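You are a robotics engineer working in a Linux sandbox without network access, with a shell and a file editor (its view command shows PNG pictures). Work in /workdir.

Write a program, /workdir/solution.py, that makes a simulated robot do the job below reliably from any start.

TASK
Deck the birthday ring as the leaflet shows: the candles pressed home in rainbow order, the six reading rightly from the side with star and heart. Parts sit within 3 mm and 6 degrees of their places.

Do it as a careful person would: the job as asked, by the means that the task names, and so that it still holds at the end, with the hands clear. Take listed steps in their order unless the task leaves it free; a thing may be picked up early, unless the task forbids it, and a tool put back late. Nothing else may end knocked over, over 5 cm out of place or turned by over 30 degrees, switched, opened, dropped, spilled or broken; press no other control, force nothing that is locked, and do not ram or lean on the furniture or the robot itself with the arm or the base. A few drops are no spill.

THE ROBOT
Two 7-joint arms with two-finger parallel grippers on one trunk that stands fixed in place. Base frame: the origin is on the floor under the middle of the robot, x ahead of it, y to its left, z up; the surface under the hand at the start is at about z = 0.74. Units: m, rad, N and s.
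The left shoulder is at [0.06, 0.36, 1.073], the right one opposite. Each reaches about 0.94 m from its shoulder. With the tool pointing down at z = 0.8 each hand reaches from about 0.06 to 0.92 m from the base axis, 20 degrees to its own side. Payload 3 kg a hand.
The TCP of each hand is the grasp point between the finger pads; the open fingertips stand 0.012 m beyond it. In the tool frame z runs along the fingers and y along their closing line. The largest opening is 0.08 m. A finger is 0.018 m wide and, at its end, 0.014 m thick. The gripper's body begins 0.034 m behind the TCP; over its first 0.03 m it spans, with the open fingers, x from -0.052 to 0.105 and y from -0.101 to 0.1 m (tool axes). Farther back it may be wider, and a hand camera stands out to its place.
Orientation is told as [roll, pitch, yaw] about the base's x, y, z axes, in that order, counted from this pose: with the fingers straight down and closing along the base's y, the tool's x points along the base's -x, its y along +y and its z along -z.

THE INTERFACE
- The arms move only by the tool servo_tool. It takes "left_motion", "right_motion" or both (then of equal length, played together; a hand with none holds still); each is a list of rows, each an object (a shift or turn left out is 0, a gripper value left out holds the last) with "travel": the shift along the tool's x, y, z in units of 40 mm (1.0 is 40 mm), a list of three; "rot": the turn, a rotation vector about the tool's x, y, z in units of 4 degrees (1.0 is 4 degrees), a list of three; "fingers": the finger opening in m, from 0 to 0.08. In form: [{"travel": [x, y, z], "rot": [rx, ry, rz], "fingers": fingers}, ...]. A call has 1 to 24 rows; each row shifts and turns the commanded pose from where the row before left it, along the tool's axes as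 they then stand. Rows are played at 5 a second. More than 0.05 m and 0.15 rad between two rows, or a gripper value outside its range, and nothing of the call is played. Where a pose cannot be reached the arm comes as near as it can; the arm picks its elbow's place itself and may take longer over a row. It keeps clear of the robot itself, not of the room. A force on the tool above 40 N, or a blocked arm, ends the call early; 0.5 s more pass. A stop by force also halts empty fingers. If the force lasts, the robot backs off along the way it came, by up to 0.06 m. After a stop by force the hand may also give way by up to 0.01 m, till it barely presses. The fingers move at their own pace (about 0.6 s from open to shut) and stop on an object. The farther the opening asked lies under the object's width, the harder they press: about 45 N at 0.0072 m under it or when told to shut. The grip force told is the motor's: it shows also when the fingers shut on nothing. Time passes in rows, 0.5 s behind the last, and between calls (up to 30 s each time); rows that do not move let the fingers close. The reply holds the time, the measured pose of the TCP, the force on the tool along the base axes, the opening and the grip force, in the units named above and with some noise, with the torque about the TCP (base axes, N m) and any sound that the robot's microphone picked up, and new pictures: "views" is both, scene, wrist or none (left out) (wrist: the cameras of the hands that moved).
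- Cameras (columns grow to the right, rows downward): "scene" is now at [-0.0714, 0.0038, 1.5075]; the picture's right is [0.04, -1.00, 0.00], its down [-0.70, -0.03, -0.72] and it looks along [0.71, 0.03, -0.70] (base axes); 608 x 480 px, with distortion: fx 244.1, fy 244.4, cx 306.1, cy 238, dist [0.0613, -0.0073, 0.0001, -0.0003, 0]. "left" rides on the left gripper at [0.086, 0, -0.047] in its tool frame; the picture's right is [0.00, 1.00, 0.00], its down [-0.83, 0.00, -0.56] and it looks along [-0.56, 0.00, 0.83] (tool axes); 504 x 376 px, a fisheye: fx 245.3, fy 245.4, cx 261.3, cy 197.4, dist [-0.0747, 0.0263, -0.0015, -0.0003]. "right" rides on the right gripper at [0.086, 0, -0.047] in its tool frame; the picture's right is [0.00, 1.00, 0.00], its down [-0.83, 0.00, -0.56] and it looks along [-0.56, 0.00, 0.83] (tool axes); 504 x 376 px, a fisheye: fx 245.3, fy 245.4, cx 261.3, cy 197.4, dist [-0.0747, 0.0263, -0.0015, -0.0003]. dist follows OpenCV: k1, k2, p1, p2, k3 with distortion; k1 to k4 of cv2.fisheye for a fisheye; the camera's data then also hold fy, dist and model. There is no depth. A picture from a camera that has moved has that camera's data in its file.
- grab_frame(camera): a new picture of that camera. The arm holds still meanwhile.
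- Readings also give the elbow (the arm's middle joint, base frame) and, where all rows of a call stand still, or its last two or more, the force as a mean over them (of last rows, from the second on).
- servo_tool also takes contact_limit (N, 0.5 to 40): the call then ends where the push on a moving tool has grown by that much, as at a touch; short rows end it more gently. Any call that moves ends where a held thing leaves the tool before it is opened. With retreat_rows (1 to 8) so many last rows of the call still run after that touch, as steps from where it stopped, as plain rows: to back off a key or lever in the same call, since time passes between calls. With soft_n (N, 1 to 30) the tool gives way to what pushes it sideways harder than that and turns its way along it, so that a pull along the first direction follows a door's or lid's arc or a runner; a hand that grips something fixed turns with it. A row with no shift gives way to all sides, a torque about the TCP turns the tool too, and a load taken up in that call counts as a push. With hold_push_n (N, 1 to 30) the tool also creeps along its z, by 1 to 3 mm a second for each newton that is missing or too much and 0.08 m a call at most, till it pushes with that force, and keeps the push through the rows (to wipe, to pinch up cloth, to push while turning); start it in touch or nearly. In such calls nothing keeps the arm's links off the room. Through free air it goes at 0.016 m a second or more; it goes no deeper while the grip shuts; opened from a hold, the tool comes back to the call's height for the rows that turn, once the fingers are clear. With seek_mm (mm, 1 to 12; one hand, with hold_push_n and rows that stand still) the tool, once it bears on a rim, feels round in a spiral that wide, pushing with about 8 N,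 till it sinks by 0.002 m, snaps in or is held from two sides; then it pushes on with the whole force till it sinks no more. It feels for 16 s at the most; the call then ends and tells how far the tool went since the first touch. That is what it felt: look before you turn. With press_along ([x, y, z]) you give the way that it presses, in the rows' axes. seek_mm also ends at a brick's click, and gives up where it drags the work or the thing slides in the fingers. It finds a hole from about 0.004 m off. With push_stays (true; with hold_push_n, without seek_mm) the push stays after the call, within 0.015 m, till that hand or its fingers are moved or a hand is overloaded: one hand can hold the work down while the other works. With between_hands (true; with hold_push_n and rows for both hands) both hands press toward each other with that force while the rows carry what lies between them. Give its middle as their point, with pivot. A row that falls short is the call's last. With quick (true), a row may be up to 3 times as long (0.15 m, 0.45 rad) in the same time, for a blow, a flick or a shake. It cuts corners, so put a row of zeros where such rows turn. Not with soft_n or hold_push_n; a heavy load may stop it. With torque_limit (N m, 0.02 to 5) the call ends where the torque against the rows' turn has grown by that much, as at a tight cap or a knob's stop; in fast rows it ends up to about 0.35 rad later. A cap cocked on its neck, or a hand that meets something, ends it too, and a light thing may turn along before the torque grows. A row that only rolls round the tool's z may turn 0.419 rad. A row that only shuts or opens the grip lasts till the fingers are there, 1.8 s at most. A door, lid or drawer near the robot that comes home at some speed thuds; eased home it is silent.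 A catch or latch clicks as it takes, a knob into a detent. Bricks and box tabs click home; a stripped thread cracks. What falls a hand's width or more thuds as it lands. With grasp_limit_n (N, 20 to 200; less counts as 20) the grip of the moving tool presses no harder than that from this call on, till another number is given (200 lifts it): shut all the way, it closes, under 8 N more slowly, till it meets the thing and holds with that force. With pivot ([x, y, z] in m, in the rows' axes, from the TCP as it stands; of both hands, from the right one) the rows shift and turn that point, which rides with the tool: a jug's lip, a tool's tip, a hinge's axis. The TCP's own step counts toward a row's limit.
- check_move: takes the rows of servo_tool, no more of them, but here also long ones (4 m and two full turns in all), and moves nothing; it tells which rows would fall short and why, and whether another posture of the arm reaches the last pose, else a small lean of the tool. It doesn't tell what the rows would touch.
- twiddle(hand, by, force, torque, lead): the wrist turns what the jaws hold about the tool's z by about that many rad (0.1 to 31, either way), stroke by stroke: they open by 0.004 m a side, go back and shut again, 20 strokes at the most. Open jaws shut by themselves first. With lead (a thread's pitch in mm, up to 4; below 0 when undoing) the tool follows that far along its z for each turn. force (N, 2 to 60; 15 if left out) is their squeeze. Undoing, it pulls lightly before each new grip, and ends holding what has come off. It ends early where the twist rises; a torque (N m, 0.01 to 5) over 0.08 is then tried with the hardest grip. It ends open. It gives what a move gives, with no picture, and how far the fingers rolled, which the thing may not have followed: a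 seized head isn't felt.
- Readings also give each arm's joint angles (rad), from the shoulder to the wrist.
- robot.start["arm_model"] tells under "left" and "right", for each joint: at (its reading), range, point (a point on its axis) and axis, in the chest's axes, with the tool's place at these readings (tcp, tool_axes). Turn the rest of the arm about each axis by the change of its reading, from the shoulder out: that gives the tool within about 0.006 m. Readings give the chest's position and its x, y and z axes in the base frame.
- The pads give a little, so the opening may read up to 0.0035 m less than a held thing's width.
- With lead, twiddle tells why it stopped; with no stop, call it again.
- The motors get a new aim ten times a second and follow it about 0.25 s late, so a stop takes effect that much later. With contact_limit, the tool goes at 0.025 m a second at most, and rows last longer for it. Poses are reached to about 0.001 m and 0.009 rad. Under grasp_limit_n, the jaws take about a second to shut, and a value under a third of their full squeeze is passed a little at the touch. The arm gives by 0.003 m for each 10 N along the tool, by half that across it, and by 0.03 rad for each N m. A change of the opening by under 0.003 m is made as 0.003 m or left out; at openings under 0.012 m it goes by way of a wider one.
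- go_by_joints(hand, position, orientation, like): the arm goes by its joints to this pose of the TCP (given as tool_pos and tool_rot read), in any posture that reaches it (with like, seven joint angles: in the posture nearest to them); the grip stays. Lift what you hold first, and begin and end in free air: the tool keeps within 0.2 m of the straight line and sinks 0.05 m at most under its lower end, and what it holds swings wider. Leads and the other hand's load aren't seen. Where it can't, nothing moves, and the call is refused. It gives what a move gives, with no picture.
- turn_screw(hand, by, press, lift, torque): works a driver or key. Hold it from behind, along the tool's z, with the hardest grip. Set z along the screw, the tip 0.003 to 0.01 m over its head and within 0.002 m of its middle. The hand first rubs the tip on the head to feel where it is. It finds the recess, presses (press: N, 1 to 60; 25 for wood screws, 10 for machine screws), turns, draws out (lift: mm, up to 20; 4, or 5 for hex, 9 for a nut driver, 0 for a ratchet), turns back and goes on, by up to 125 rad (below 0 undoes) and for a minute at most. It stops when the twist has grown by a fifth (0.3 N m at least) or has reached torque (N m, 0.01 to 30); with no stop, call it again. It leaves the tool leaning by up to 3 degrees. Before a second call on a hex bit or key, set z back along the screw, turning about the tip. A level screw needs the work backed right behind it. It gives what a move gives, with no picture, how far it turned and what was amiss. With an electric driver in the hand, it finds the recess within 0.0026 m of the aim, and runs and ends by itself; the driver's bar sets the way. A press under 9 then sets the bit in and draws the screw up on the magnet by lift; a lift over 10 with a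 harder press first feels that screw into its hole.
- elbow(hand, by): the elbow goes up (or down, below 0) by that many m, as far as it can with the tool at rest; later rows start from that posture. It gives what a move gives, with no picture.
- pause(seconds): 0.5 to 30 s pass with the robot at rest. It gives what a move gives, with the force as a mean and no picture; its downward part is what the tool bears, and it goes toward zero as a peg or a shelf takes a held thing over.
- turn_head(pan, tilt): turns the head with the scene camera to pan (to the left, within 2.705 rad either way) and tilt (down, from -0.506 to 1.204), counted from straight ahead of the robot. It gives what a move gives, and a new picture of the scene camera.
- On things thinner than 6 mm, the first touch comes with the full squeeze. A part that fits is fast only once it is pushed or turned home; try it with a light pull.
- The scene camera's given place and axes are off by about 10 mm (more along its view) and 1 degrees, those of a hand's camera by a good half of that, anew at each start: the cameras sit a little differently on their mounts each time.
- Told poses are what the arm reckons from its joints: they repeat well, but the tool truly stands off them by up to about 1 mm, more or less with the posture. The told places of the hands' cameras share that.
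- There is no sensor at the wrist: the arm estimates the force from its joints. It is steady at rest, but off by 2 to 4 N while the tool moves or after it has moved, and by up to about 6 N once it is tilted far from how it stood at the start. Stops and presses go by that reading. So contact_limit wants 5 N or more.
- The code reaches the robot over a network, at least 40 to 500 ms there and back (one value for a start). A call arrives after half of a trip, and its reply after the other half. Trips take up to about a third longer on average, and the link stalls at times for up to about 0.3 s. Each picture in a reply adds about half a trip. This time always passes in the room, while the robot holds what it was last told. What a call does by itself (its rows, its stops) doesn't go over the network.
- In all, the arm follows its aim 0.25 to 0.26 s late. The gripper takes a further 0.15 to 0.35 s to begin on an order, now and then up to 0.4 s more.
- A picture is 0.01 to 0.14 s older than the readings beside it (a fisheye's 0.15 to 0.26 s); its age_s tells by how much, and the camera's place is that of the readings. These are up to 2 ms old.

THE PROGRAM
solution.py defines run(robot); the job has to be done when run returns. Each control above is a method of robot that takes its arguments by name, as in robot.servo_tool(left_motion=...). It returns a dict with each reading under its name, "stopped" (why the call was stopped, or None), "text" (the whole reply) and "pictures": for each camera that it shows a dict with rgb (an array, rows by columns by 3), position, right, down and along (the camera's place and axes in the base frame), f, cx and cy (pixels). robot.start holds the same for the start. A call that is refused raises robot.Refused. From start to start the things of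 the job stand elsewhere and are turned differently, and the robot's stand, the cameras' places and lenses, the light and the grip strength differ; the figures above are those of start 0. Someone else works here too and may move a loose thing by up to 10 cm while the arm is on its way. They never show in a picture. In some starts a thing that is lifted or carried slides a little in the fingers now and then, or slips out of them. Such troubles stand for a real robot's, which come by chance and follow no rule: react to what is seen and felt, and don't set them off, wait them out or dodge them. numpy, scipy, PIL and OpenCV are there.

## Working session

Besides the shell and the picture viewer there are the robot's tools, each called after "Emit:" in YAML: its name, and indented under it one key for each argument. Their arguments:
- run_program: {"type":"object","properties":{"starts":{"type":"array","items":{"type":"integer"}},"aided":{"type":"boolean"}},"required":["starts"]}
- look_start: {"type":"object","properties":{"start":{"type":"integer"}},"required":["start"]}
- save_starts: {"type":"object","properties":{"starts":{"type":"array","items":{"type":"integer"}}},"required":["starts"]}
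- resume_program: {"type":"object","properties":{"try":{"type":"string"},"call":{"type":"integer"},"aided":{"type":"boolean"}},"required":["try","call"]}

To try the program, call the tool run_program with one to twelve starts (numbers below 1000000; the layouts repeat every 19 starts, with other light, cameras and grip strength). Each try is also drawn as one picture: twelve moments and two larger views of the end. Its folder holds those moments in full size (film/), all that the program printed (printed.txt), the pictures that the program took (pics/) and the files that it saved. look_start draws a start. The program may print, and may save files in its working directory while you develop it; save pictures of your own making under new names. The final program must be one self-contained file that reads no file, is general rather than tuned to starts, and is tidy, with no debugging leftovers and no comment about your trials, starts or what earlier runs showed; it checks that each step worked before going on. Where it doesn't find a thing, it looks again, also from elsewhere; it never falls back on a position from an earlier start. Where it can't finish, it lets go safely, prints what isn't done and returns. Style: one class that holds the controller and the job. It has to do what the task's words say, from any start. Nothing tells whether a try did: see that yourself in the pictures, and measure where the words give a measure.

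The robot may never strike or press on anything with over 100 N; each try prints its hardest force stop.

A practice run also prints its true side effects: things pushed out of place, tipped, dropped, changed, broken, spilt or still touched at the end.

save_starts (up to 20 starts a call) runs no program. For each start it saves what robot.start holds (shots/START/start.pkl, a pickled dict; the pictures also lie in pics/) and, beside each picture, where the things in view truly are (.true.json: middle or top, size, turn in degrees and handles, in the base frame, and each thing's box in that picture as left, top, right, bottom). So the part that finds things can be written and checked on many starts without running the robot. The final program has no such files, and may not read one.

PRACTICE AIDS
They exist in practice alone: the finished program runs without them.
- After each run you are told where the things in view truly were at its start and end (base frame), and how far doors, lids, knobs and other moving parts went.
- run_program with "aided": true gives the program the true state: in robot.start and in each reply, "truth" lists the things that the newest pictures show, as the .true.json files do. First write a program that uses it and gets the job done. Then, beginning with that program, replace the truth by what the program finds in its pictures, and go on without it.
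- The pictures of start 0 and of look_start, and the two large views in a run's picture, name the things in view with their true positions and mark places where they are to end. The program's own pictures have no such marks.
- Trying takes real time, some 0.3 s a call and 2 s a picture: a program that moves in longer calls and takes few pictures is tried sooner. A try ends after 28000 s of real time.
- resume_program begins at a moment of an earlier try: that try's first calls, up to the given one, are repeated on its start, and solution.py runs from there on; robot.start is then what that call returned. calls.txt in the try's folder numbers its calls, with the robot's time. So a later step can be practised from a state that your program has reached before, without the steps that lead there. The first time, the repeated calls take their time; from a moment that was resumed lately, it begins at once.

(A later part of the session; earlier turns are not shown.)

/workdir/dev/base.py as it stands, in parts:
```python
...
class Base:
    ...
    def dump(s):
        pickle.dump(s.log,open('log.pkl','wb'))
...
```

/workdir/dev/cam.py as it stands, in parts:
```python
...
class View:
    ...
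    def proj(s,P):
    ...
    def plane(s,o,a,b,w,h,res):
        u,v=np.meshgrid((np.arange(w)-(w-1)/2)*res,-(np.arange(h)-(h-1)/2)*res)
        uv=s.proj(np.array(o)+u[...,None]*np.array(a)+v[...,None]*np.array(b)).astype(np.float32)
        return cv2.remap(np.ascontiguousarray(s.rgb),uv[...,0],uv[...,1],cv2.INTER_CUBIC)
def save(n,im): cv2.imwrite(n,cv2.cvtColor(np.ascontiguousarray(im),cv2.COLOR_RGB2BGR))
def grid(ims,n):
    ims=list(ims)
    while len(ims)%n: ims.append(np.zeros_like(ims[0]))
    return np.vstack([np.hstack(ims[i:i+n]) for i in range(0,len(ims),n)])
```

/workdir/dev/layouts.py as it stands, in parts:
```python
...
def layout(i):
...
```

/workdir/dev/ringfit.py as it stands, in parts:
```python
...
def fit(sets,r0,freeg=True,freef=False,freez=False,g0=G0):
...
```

View /workdir/v/a.png

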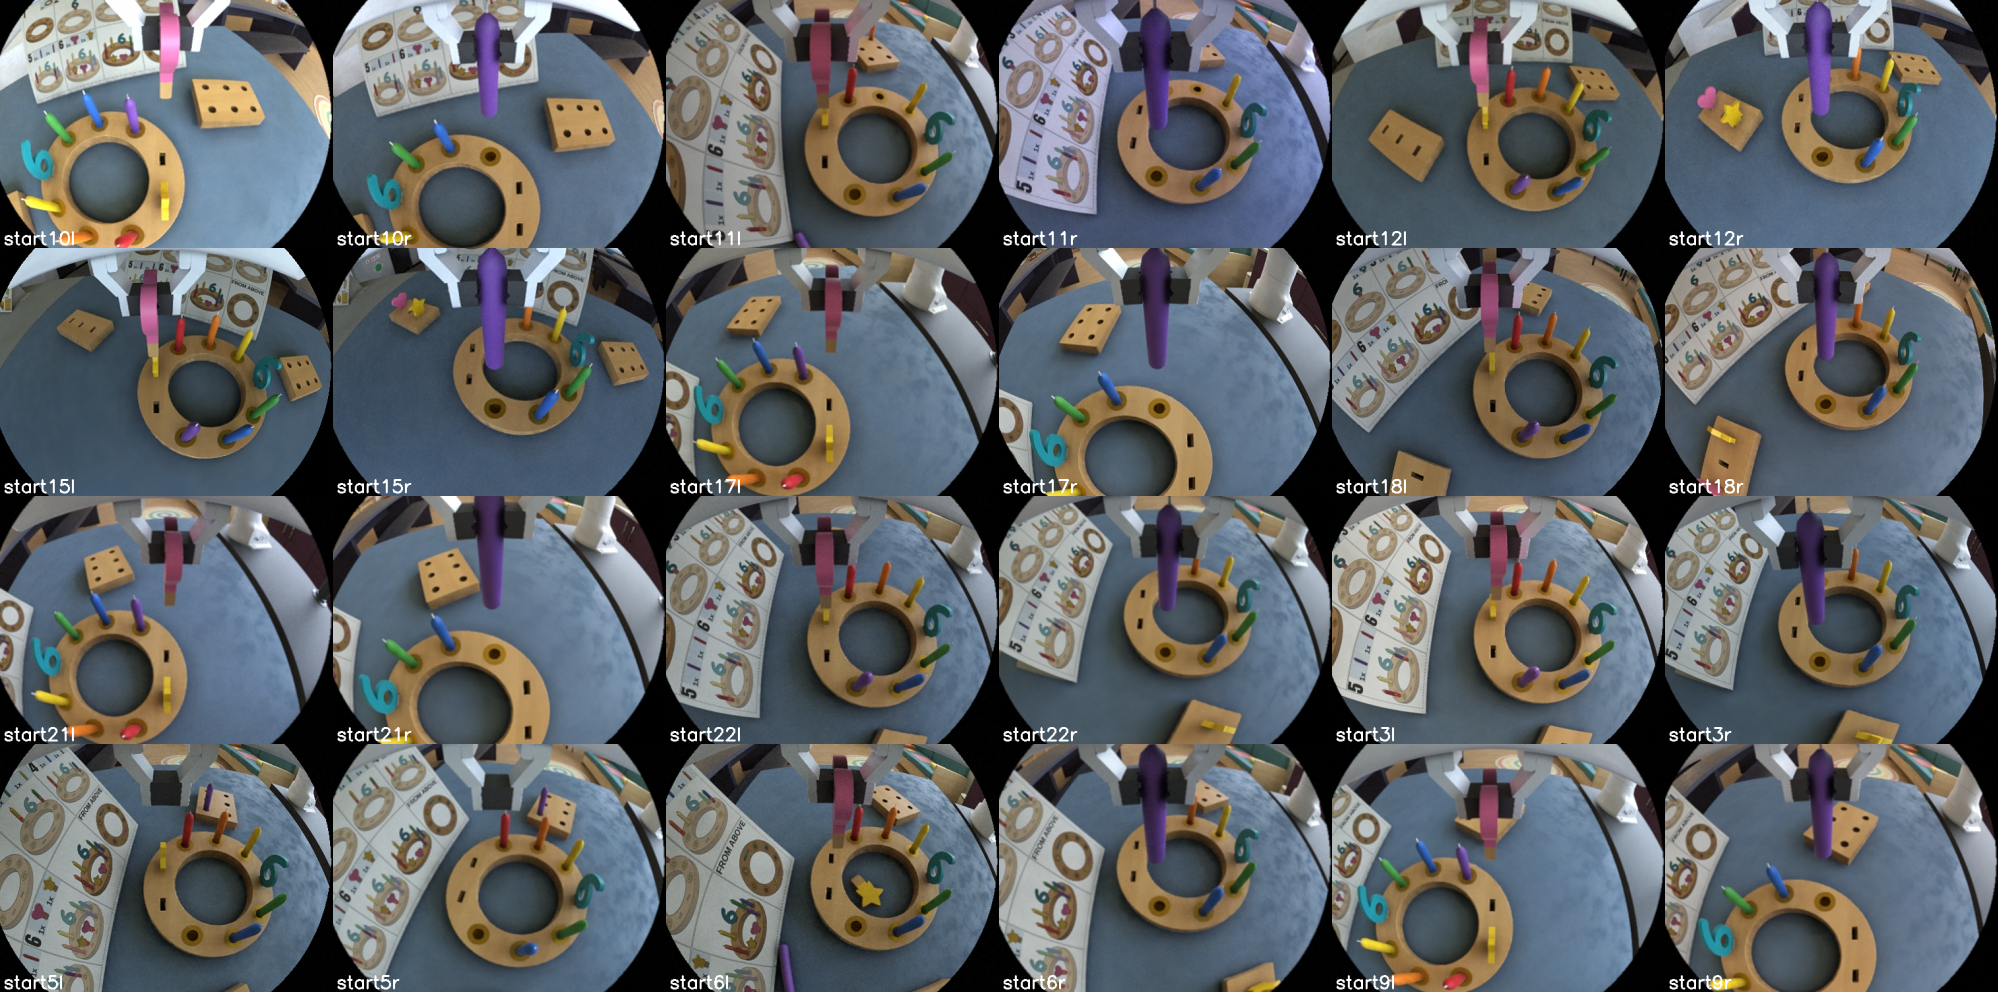

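```bash
cd /workdir; cat > dev/colours.py <<'E'
import sys,glob; sys.path.insert(0,'/workdir/dev')
from cam import *
import pickle
COL=['red','orange','yellow','green','blue','purple']
def things(truth):
    out={}; cs=[t for t in truth if t['name']=='birthday candle']
    if len(cs)==6: out.update(zip(COL,cs))
    for t in truth:
        k={'birthday ring':'ring','number six':'six','wooden star':'star','wooden heart':'heart','candle block':'block','figure holder':'holder','leaflet':'leaflet'}.get(t['name'])
        if k: out[k]=t
    return out
if __name__=='__main__':
  S={}
  for f in sorted(glob.glob('/workdir/runs/006_start*/log.pkl')):
    L=pickle.load(open(f,'rb'))
    for l in L:
        v=View(l[2]['pictures'][l[1]]); T=things(l[2]['truth'])
        if 'ring' not in T: continue
        H,W=v.rgb.shape[:2]
        def samp(P):
            u=v.proj(P); ok=(u[:,0]>3)&(u[:,0]<W-3)&(u[:,1]>3)&(u[:,1]<H-3)&(np.linalg.norm(u-v.pp,axis=1)<200)&((u[:,1]<240)|(l[1]=='scene'))
            u=np.round(u[ok]).astype(int); return v.rgb[u[:,1],u[:,0]].astype(float)
        c=np.array(T['ring']['centre']); t=np.linspace(0,6.28,60)
        wood=samp(np.c_[c[0]+0.1*np.cos(t),c[1]+0.1*np.sin(t),0*t+0.766]); cloth=samp(np.c_[c[0]+0.16*np.cos(t),c[1]+0.16*np.sin(t),0*t+0.74])
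        if len(wood)<25 or len(cloth)<25: continue
        wood=np.median(wood,0); cloth=np.median(cloth,0)
        S.setdefault('wood',[]).append(np.r_[wood,wood,cloth]); S.setdefault('cloth',[]).append(np.r_[cloth,wood,cloth])
        if l[1]=='scene': continue
        for k in COL+['six','star','heart']:
            if k not in T or T[k]['tilt']>5: continue
            c=np.array(T[k]['centre']); 
            z=np.linspace(-0.015,0.03,10) if k in COL else np.linspace(0.0,0.02,10) if k!='six' else np.r_[np.linspace(0.008,0.015,5),np.linspace(0.036,0.046,5)]
            s=samp(c+z[:,None]*[0,0,1])
            if len(s)==10: S.setdefault(k,[]).append(np.r_[np.median(s,0),wood,cloth])
  pickle.dump(S,open('/tmp/cols.pkl','wb'))
  np.set_printoptions(suppress=True,precision=2,linewidth=200)
  im=np.full((900,1800,3),255,np.uint8)
  for k,a in S.items():
    a=np.array(a)
    ref=np.median(np.array(S['cloth'])[:,:3],0)
    for j,c in enumerate((a[:,:3],a[:,:3]/a[:,6:9]*ref)):
        n=c/c.sum(1,keepdims=True); xy=np.c_[n[:,0]-n[:,2],(2*n[:,1]-n[:,0]-n[:,2])/3**.5]
        for p,q in zip(xy,a[:,:3]): cv2.circle(im,(int(900*j+350+p[0]*650),int(450-p[1]*650)),3,tuple(map(int,q)),-1)
    print(k,len(a),np.median(a[:,:3],0),np.percentile(a[:,:3].max(1),[5,95]),np.median(xy,0))
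  save('/workdir/v/a.png',im)
E
python3 dev/colours.py
```

```text
wood 279 [143.5 112.5  72. ] [111.9 175.5] [0.22 0.02]
cloth 279 [72.  88.5 99. ] [ 78.9 128.1] [-0.1   0.01]
six 126 [ 45.5  109.25 111.25] [ 67.38 179.62] [-0.26  0.12]
star 78 [154.5  126.25  34.25] [ 99.25 224.72] [0.37 0.11]
heart 40 [179.    91.25 121.75] [137.38 219.  ] [ 0.15 -0.18]
yellow 127 [147.5 122.5  36. ] [110.  241.3] [0.39 0.13]
green 103 [ 60.  100.5  51.5] [ 64.05 171.35] [0.04 0.29]
orange 76 [159.5   88.75  33.5 ] [105.25 237.38] [ 0.46 -0.04]
red 67 [141.   43.   41.5] [ 93.75 204.1 ] [ 0.45 -0.27]
purple 71 [ 98.  65. 121.] [ 66.75 199.25] [-0.1  -0.19]
blue 95 [ 41.   69.5 111. ] [ 67.   206.45] [-0.35 -0.06]
```

View /workdir/v/a.png

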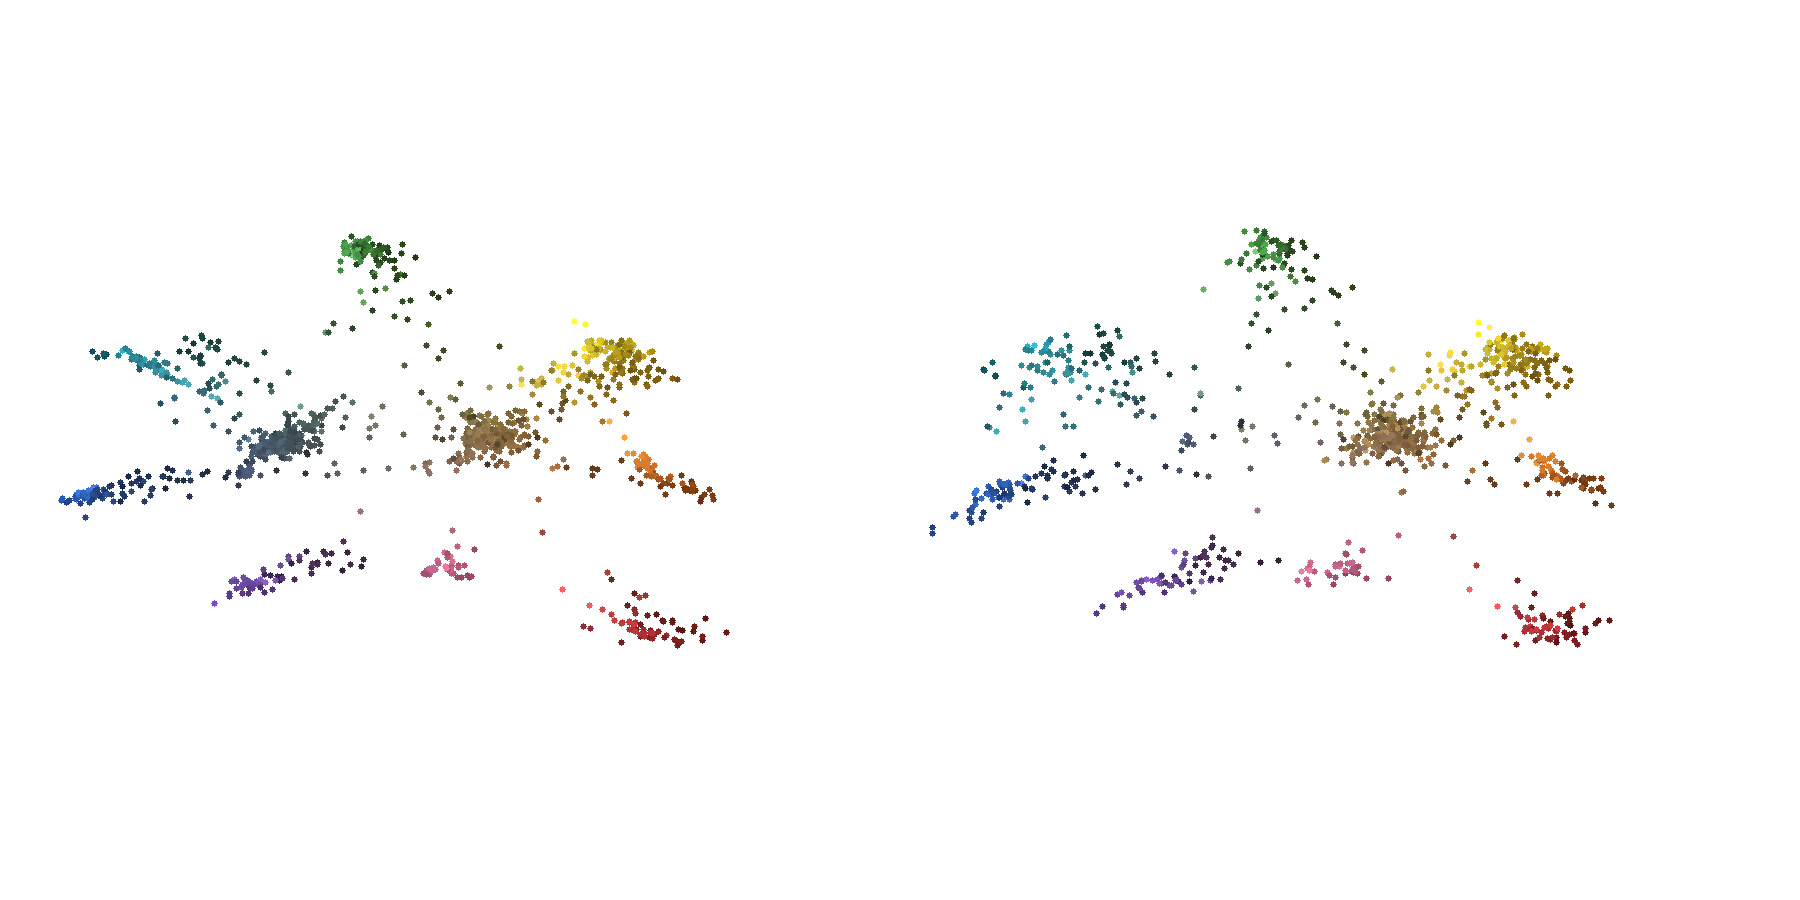

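```bash
cd /workdir; cat > /tmp/a.py <<'E'
import sys; sys.path.insert(0,'dev')
from ringfit import *
from layouts import layout
np.set_printoptions(suppress=True,precision=1,linewidth=200)
ims=pickle.load(open('/tmp/faces.pkl','rb'))
def chroma(im):
    f=cv2.GaussianBlur(im.astype(np.float32),(0,0),1.5); s=f.sum(-1)+5
    return (f[...,0]-f[...,2])/s,(2*f[...,1]-f[...,0]-f[...,2])/s/3**.5
for i,n,t in ((1,'six',lambda x,y:(x<-0.14)&(y>0.06)),(3,'heart',lambda x,y:(y<-0.09)&(x>0.03)),(5,'star',lambda x,y:(x>0.3)&(y>0.08))):
    m=t(*chroma(ims[i])).astype(np.uint8)
    cs,_=cv2.findContours(m,cv2.RETR_LIST,cv2.CHAIN_APPROX_NONE)
    for c in cs:
        if cv2.contourArea(c)>4000:
            p=cv2.approxPolyDP(c,1.6,True)[:,0].astype(float); print(n,' '.join(f'({(a-199.5)*.2:.1f},{60+(279.5-b)*.2:.1f})' for a,b in p))
for i in range(19):
    b=layout(i); print(i,*[(k,b[k]['centre'][:2],b[k]['yaw']) for k in ('ring','leaflet','block','holder') if k in b],b['ring']['foot_top_z'],np.round(np.hypot(*(np.array(b['six']['centre'])-b['holder']['centre'])[:2]),3))
# candle profile
L=pickle.load(open('runs/007_start5/log.pkl','rb'))
vs=[View(l[2]['pictures']['left']) for l in L if l[0]=='cal']
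x,rm=fit([vs],[0.681,0.061,np.radians(88)]); corr=x[11:17]; out=[]
for l in L:
  if l[0]=='six':
    v=View(l[2]['pictures']['left'],corr)
    for a in (50,130,210):
        c=np.array([x[0]+0.1*np.cos(x[2]+np.radians(a)),x[1]+0.1*np.sin(x[2]+np.radians(a)),0.81]); d=c-v.c; u=np.array([d[1],-d[0],0]); u/=np.linalg.norm(u)
        im=v.plane(c,u,[0,0,1],200,560,0.0002).copy()
        for k in range(0,560,50): cv2.line(im,(0,k+30),(30,k+30),(255,255,255),1)
        out.append(im)
L=pickle.load(open('runs/006_start10/log.pkl','rb'))
a=[cv2.resize(l[2]['pictures'][l[1]]['rgb'][::-1,::-1][0:280,193:293],None,fx=2,fy=2,interpolation=cv2.INTER_CUBIC) for l in L if 'carried' in l[0]]
save('v/a.png',grid(out+[out[0]*0]*3+a,9))
E
python3 /tmp/a.py
```

```text
six (0.1,56.9) (0.9,56.1) (3.9,55.7) (7.3,53.9) (10.3,50.7) (11.3,48.5) (11.1,44.9) (9.3,40.1) (5.1,36.7) (0.9,35.9) (0.1,32.1) (-0.5,35.5) (-5.3,36.7) (-8.5,38.5) (-10.3,40.9) (-11.1,43.9) (-10.7,48.3) (-8.1,52.5) (-6.1,54.1) (-3.3,55.5) (-0.5,56.1)
six (-5.3,92.5) (-13.5,84.1) (-17.5,78.1) (-18.9,74.3) (-20.9,71.3) (-23.9,61.3) (-24.9,54.1) (-24.9,47.9) (-25.7,41.3) (-24.1,35.5) (-22.7,32.5) (-19.7,30.1) (-15.7,25.3) (-12.5,22.9) (-10.3,21.9) (-8.9,18.7) (-0.5,18.5) (0.1,19.5) (0.9,18.3) (9.1,18.5) (10.1,19.1) (10.5,20.7) (18.1,26.7) (21.1,30.5) (23.1,32.1) (25.3,37.5) (26.3,43.7) (25.3,45.7) (24.7,50.3) (21.9,56.9) (18.7,61.7) (14.9,65.3) (12.1,67.1) (7.7,68.9) (0.7,69.7) (0.1,68.3) (-0.5,69.7) (-5.9,68.9) (-6.7,69.7) (-6.1,72.1) (-0.3,79.9) (-0.5,95.7)
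six (15.9,101.1) (13.1,102.3) (9.9,101.9) (0.9,97.1) (0.5,94.7) (0.7,80.3) (7.1,86.1) (8.5,86.5) (9.3,87.5) (12.5,88.9) (13.5,89.9) (15.5,90.3) (16.7,91.1) (18.5,94.3) (17.9,98.9)
heart (20.3,64.5) (14.5,66.9) (8.5,66.7) (2.9,63.5) (0.7,60.3) (0.3,58.1) (0.1,32.3) (-0.1,58.7) (-1.1,62.1) (-5.9,65.7) (-12.5,66.9) (-16.5,66.1) (-18.1,65.3) (-20.5,63.1) (-21.9,62.7) (-23.7,60.5) (-25.5,57.5) (-26.3,55.1) (-26.5,49.1) (-25.1,45.7) (-21.7,40.9) (-9.5,27.1) (-9.3,20.7) (-8.5,19.1) (-0.5,19.3) (-0.1,20.5) (0.1,32.1) (0.3,20.5) (0.7,19.3) (11.1,19.1) (11.1,20.3) (10.3,21.5) (10.3,25.9) (10.9,27.7) (24.9,44.5) (26.9,48.5) (27.1,53.7) (26.3,57.5) (24.1,61.7)
star (0.7,71.1) (0.5,19.7) (1.1,18.1) (5.9,18.1) (7.5,18.5) (10.3,22.1) (12.7,21.9) (13.9,22.7) (15.1,25.7) (13.5,35.9) (13.9,39.3) (23.3,49.7) (23.9,52.5) (22.1,57.5) (20.7,59.1) (13.9,60.3) (12.1,59.7) (9.3,59.7) (6.3,60.9) (4.7,62.9)
star (-0.7,73.9) (-2.3,73.9) (-3.7,72.5) (-6.1,66.1) (-9.3,61.1) (-12.1,59.9) (-16.3,60.5) (-23.7,59.1) (-25.1,57.7) (-26.7,53.9) (-26.9,51.3) (-26.5,50.1) (-17.1,39.5) (-16.7,38.5) (-18.3,24.7) (-17.9,23.3) (-16.5,21.9) (-13.3,21.9) (-11.5,18.5) (-10.5,18.1) (-2.5,17.9) (-0.5,18.5) (-0.3,71.9)
0 ('ring', [0.744, 0.133], -171.0) ('block', [0.704, -0.17], -86.0) ('holder', [0.791, 0.413], -93.0) [0.74, 0.766] 0.0
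1 ('ring', [0.739, 0.126], -13.0) ('block', [0.702, -0.154], -124.0) ('holder', [0.737, 0.388], -111.0) [0.74, 0.766] 0.0
2 ('ring', [0.56, 0.1], -98.0) ('leaflet', [0.891, 0.125], -85.0) ('block', [0.58, -0.18], -72.0) ('holder', [0.641, 0.389], -116.0) [0.74, 0.766] 0.0
3 ('ring', [0.551, -0.005], 92.0) ('leaflet', [0.859, -0.056], -87.0) ('block', [0.608, -0.316], -111.0) ('holder', [0.547, 0.25], -114.0) [0.74, 0.766] 0.0
4 ('ring', [0.739, -0.052], -169.0) ('block', [0.748, -0.346], -110.0) ('holder', [0.8, 0.221], -107.0) [0.74, 0.766] 0.0
5 ('ring', [0.674, 0.067], 93.0) ('block', [0.613, -0.182], -107.0) ('holder', [0.67, 0.334], -72.0) [0.74, 0.766] 0.0
6 ('ring', [0.637, -0.118], 90.0) ('leaflet', [0.911, 0.024], -94.0) ('block', [0.551, -0.373], -62.0) ('holder', [0.556, 0.172], -88.0) [0.74, 0.766] 0.0
7 ('ring', [0.706, -0.043], -74.0) ('holder', [0.822, 0.25], -80.0) [0.74, 0.766] 0.0Traceback (most recent call last):
  File "/tmp/a.py", line 16, in <module>
    b=layout(i); print(i,*[(k,b[k]['centre'][:2],b[k]['yaw']) for k in ('ring','leaflet','block','holder') if k in b],b['ring']['foot_top_z'],np.round(np.hypot(*(np.array(b['six']['centre'])-b['holder']['centre'])[:2]),3))
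                                                                                                                                                                                               ~^^^^^^^^^^
KeyError: 'holder'
```

View /workdir/v/a.png

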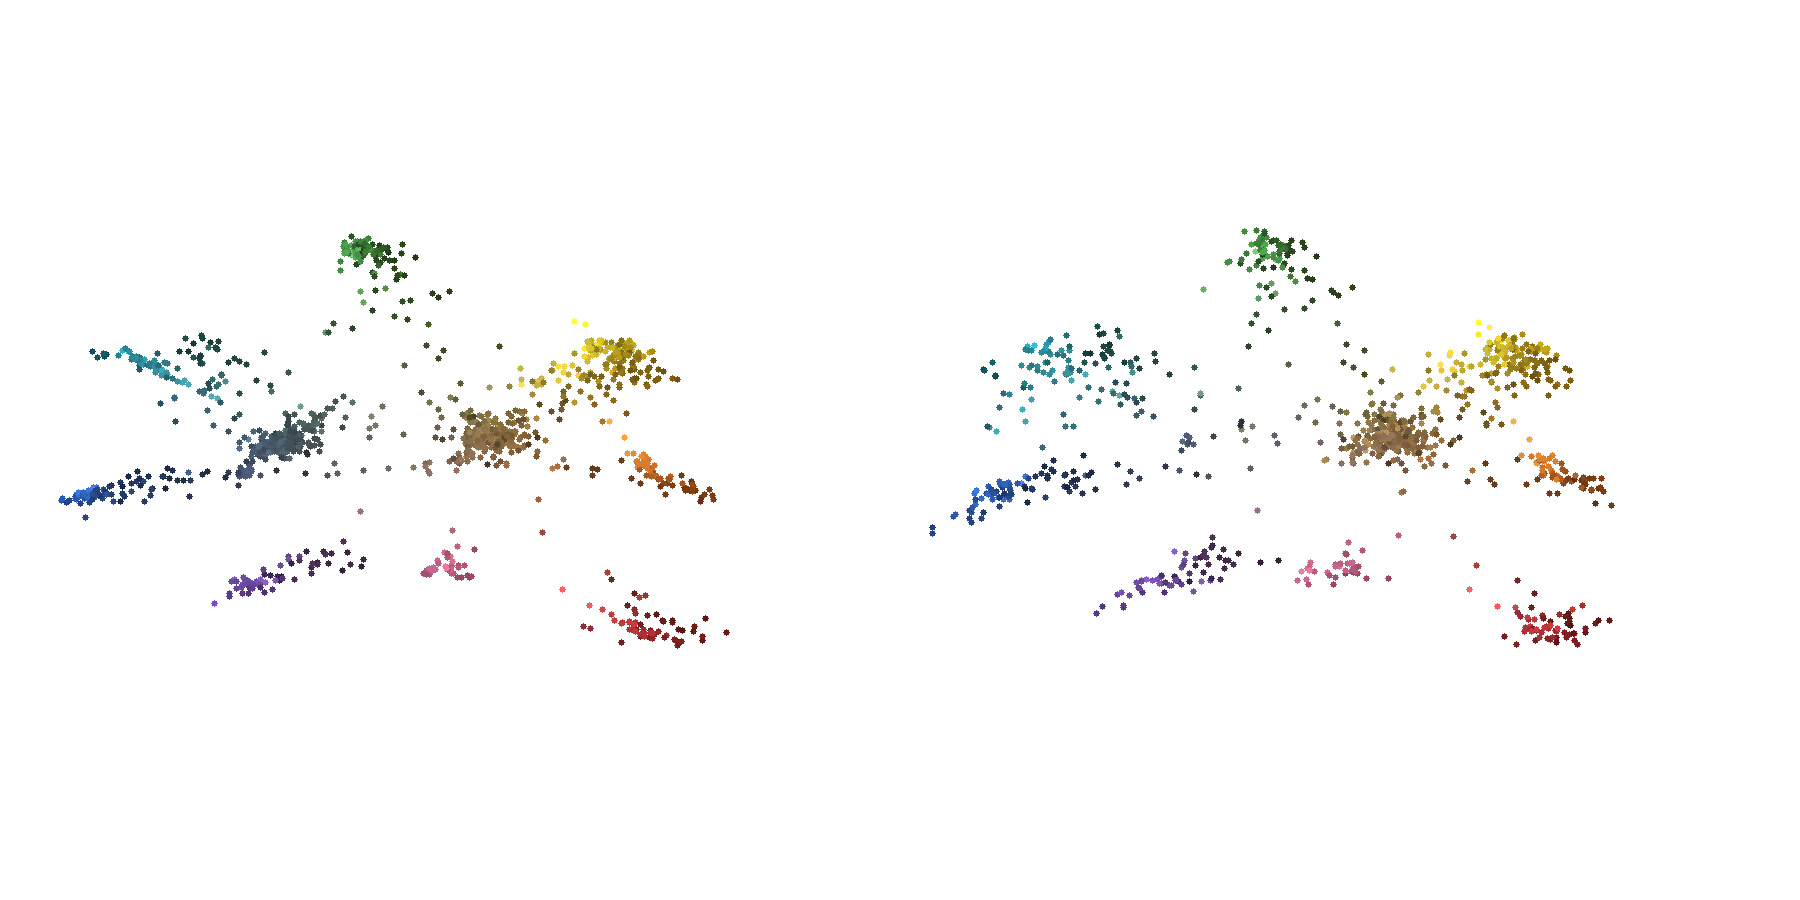

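```bash
cd /workdir; sed -i "s/,np.round(np.hypot(\*(np.array(b\['six'\]\['centre'\])-b\['holder'\]\['centre'\])\[:2\]),3))/)/; s/^for i,n,t in ((1/for i,n,t in () and ((1/; s/^for i in range(19)/for i in range(8,19)/" /tmp/a.py; python3 /tmp/a.py
```

```text
8 ('ring', [0.642, 0.122], -175.0) ('block', [0.746, -0.126], -83.0) [0.74, 0.766]
9 ('ring', [0.602, 0.073], -87.0) ('block', [0.525, -0.193], -121.0) ('holder', [0.514, 0.326], -107.0) [0.74, 0.766]
10 ('ring', [0.636, -0.024], -21.0) ('block', [0.697, -0.305], -109.0) ('holder', [0.592, 0.248], -82.0) [0.74, 0.766]
11 ('ring', [0.635, 0.073], 89.0) ('block', [0.594, -0.212], -72.0) ('holder', [0.609, 0.376], -78.0) [0.74, 0.766]
12 ('ring', [0.579, -0.106], 169.0) ('block', [0.706, -0.354], -97.0) ('holder', [0.624, 0.153], -126.0) [0.74, 0.766]
13 ('ring', [0.65, 0.002], -97.0) ('leaflet', [0.961, 0.096], -86.0) ('block', [0.641, -0.265], -84.0) ('holder', [0.718, 0.332], -130.0) [0.74, 0.766]
14 ('ring', [0.648, 0.018], 159.0) ('block', [0.703, -0.263], -96.0) [0.74, 0.766]
15 ('ring', [0.643, 0.002], -162.0) ('leaflet', [0.946, 0.079], -96.0) ('block', [0.745, -0.268], -68.0) ('holder', [0.726, 0.337], -102.0) [0.74, 0.766]
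16 ('ring', [0.673, 0.076], -167.0) ('block', [0.76, -0.189], -119.0) ('holder', [0.601, 0.364], -118.0) [0.74, 0.766]
17 ('ring', [0.601, -0.065], -106.0) ('leaflet', [0.905, -0.005], -93.0) ('block', [0.633, -0.381], -116.0) ('holder', [0.678, 0.225], -119.0) [0.74, 0.766]
18 ('ring', [0.631, 0.065], 124.0) ('leaflet', [0.945, 0.133], -92.0) ('holder', [0.694, 0.362], -67.0) [0.74, 0.766]
```

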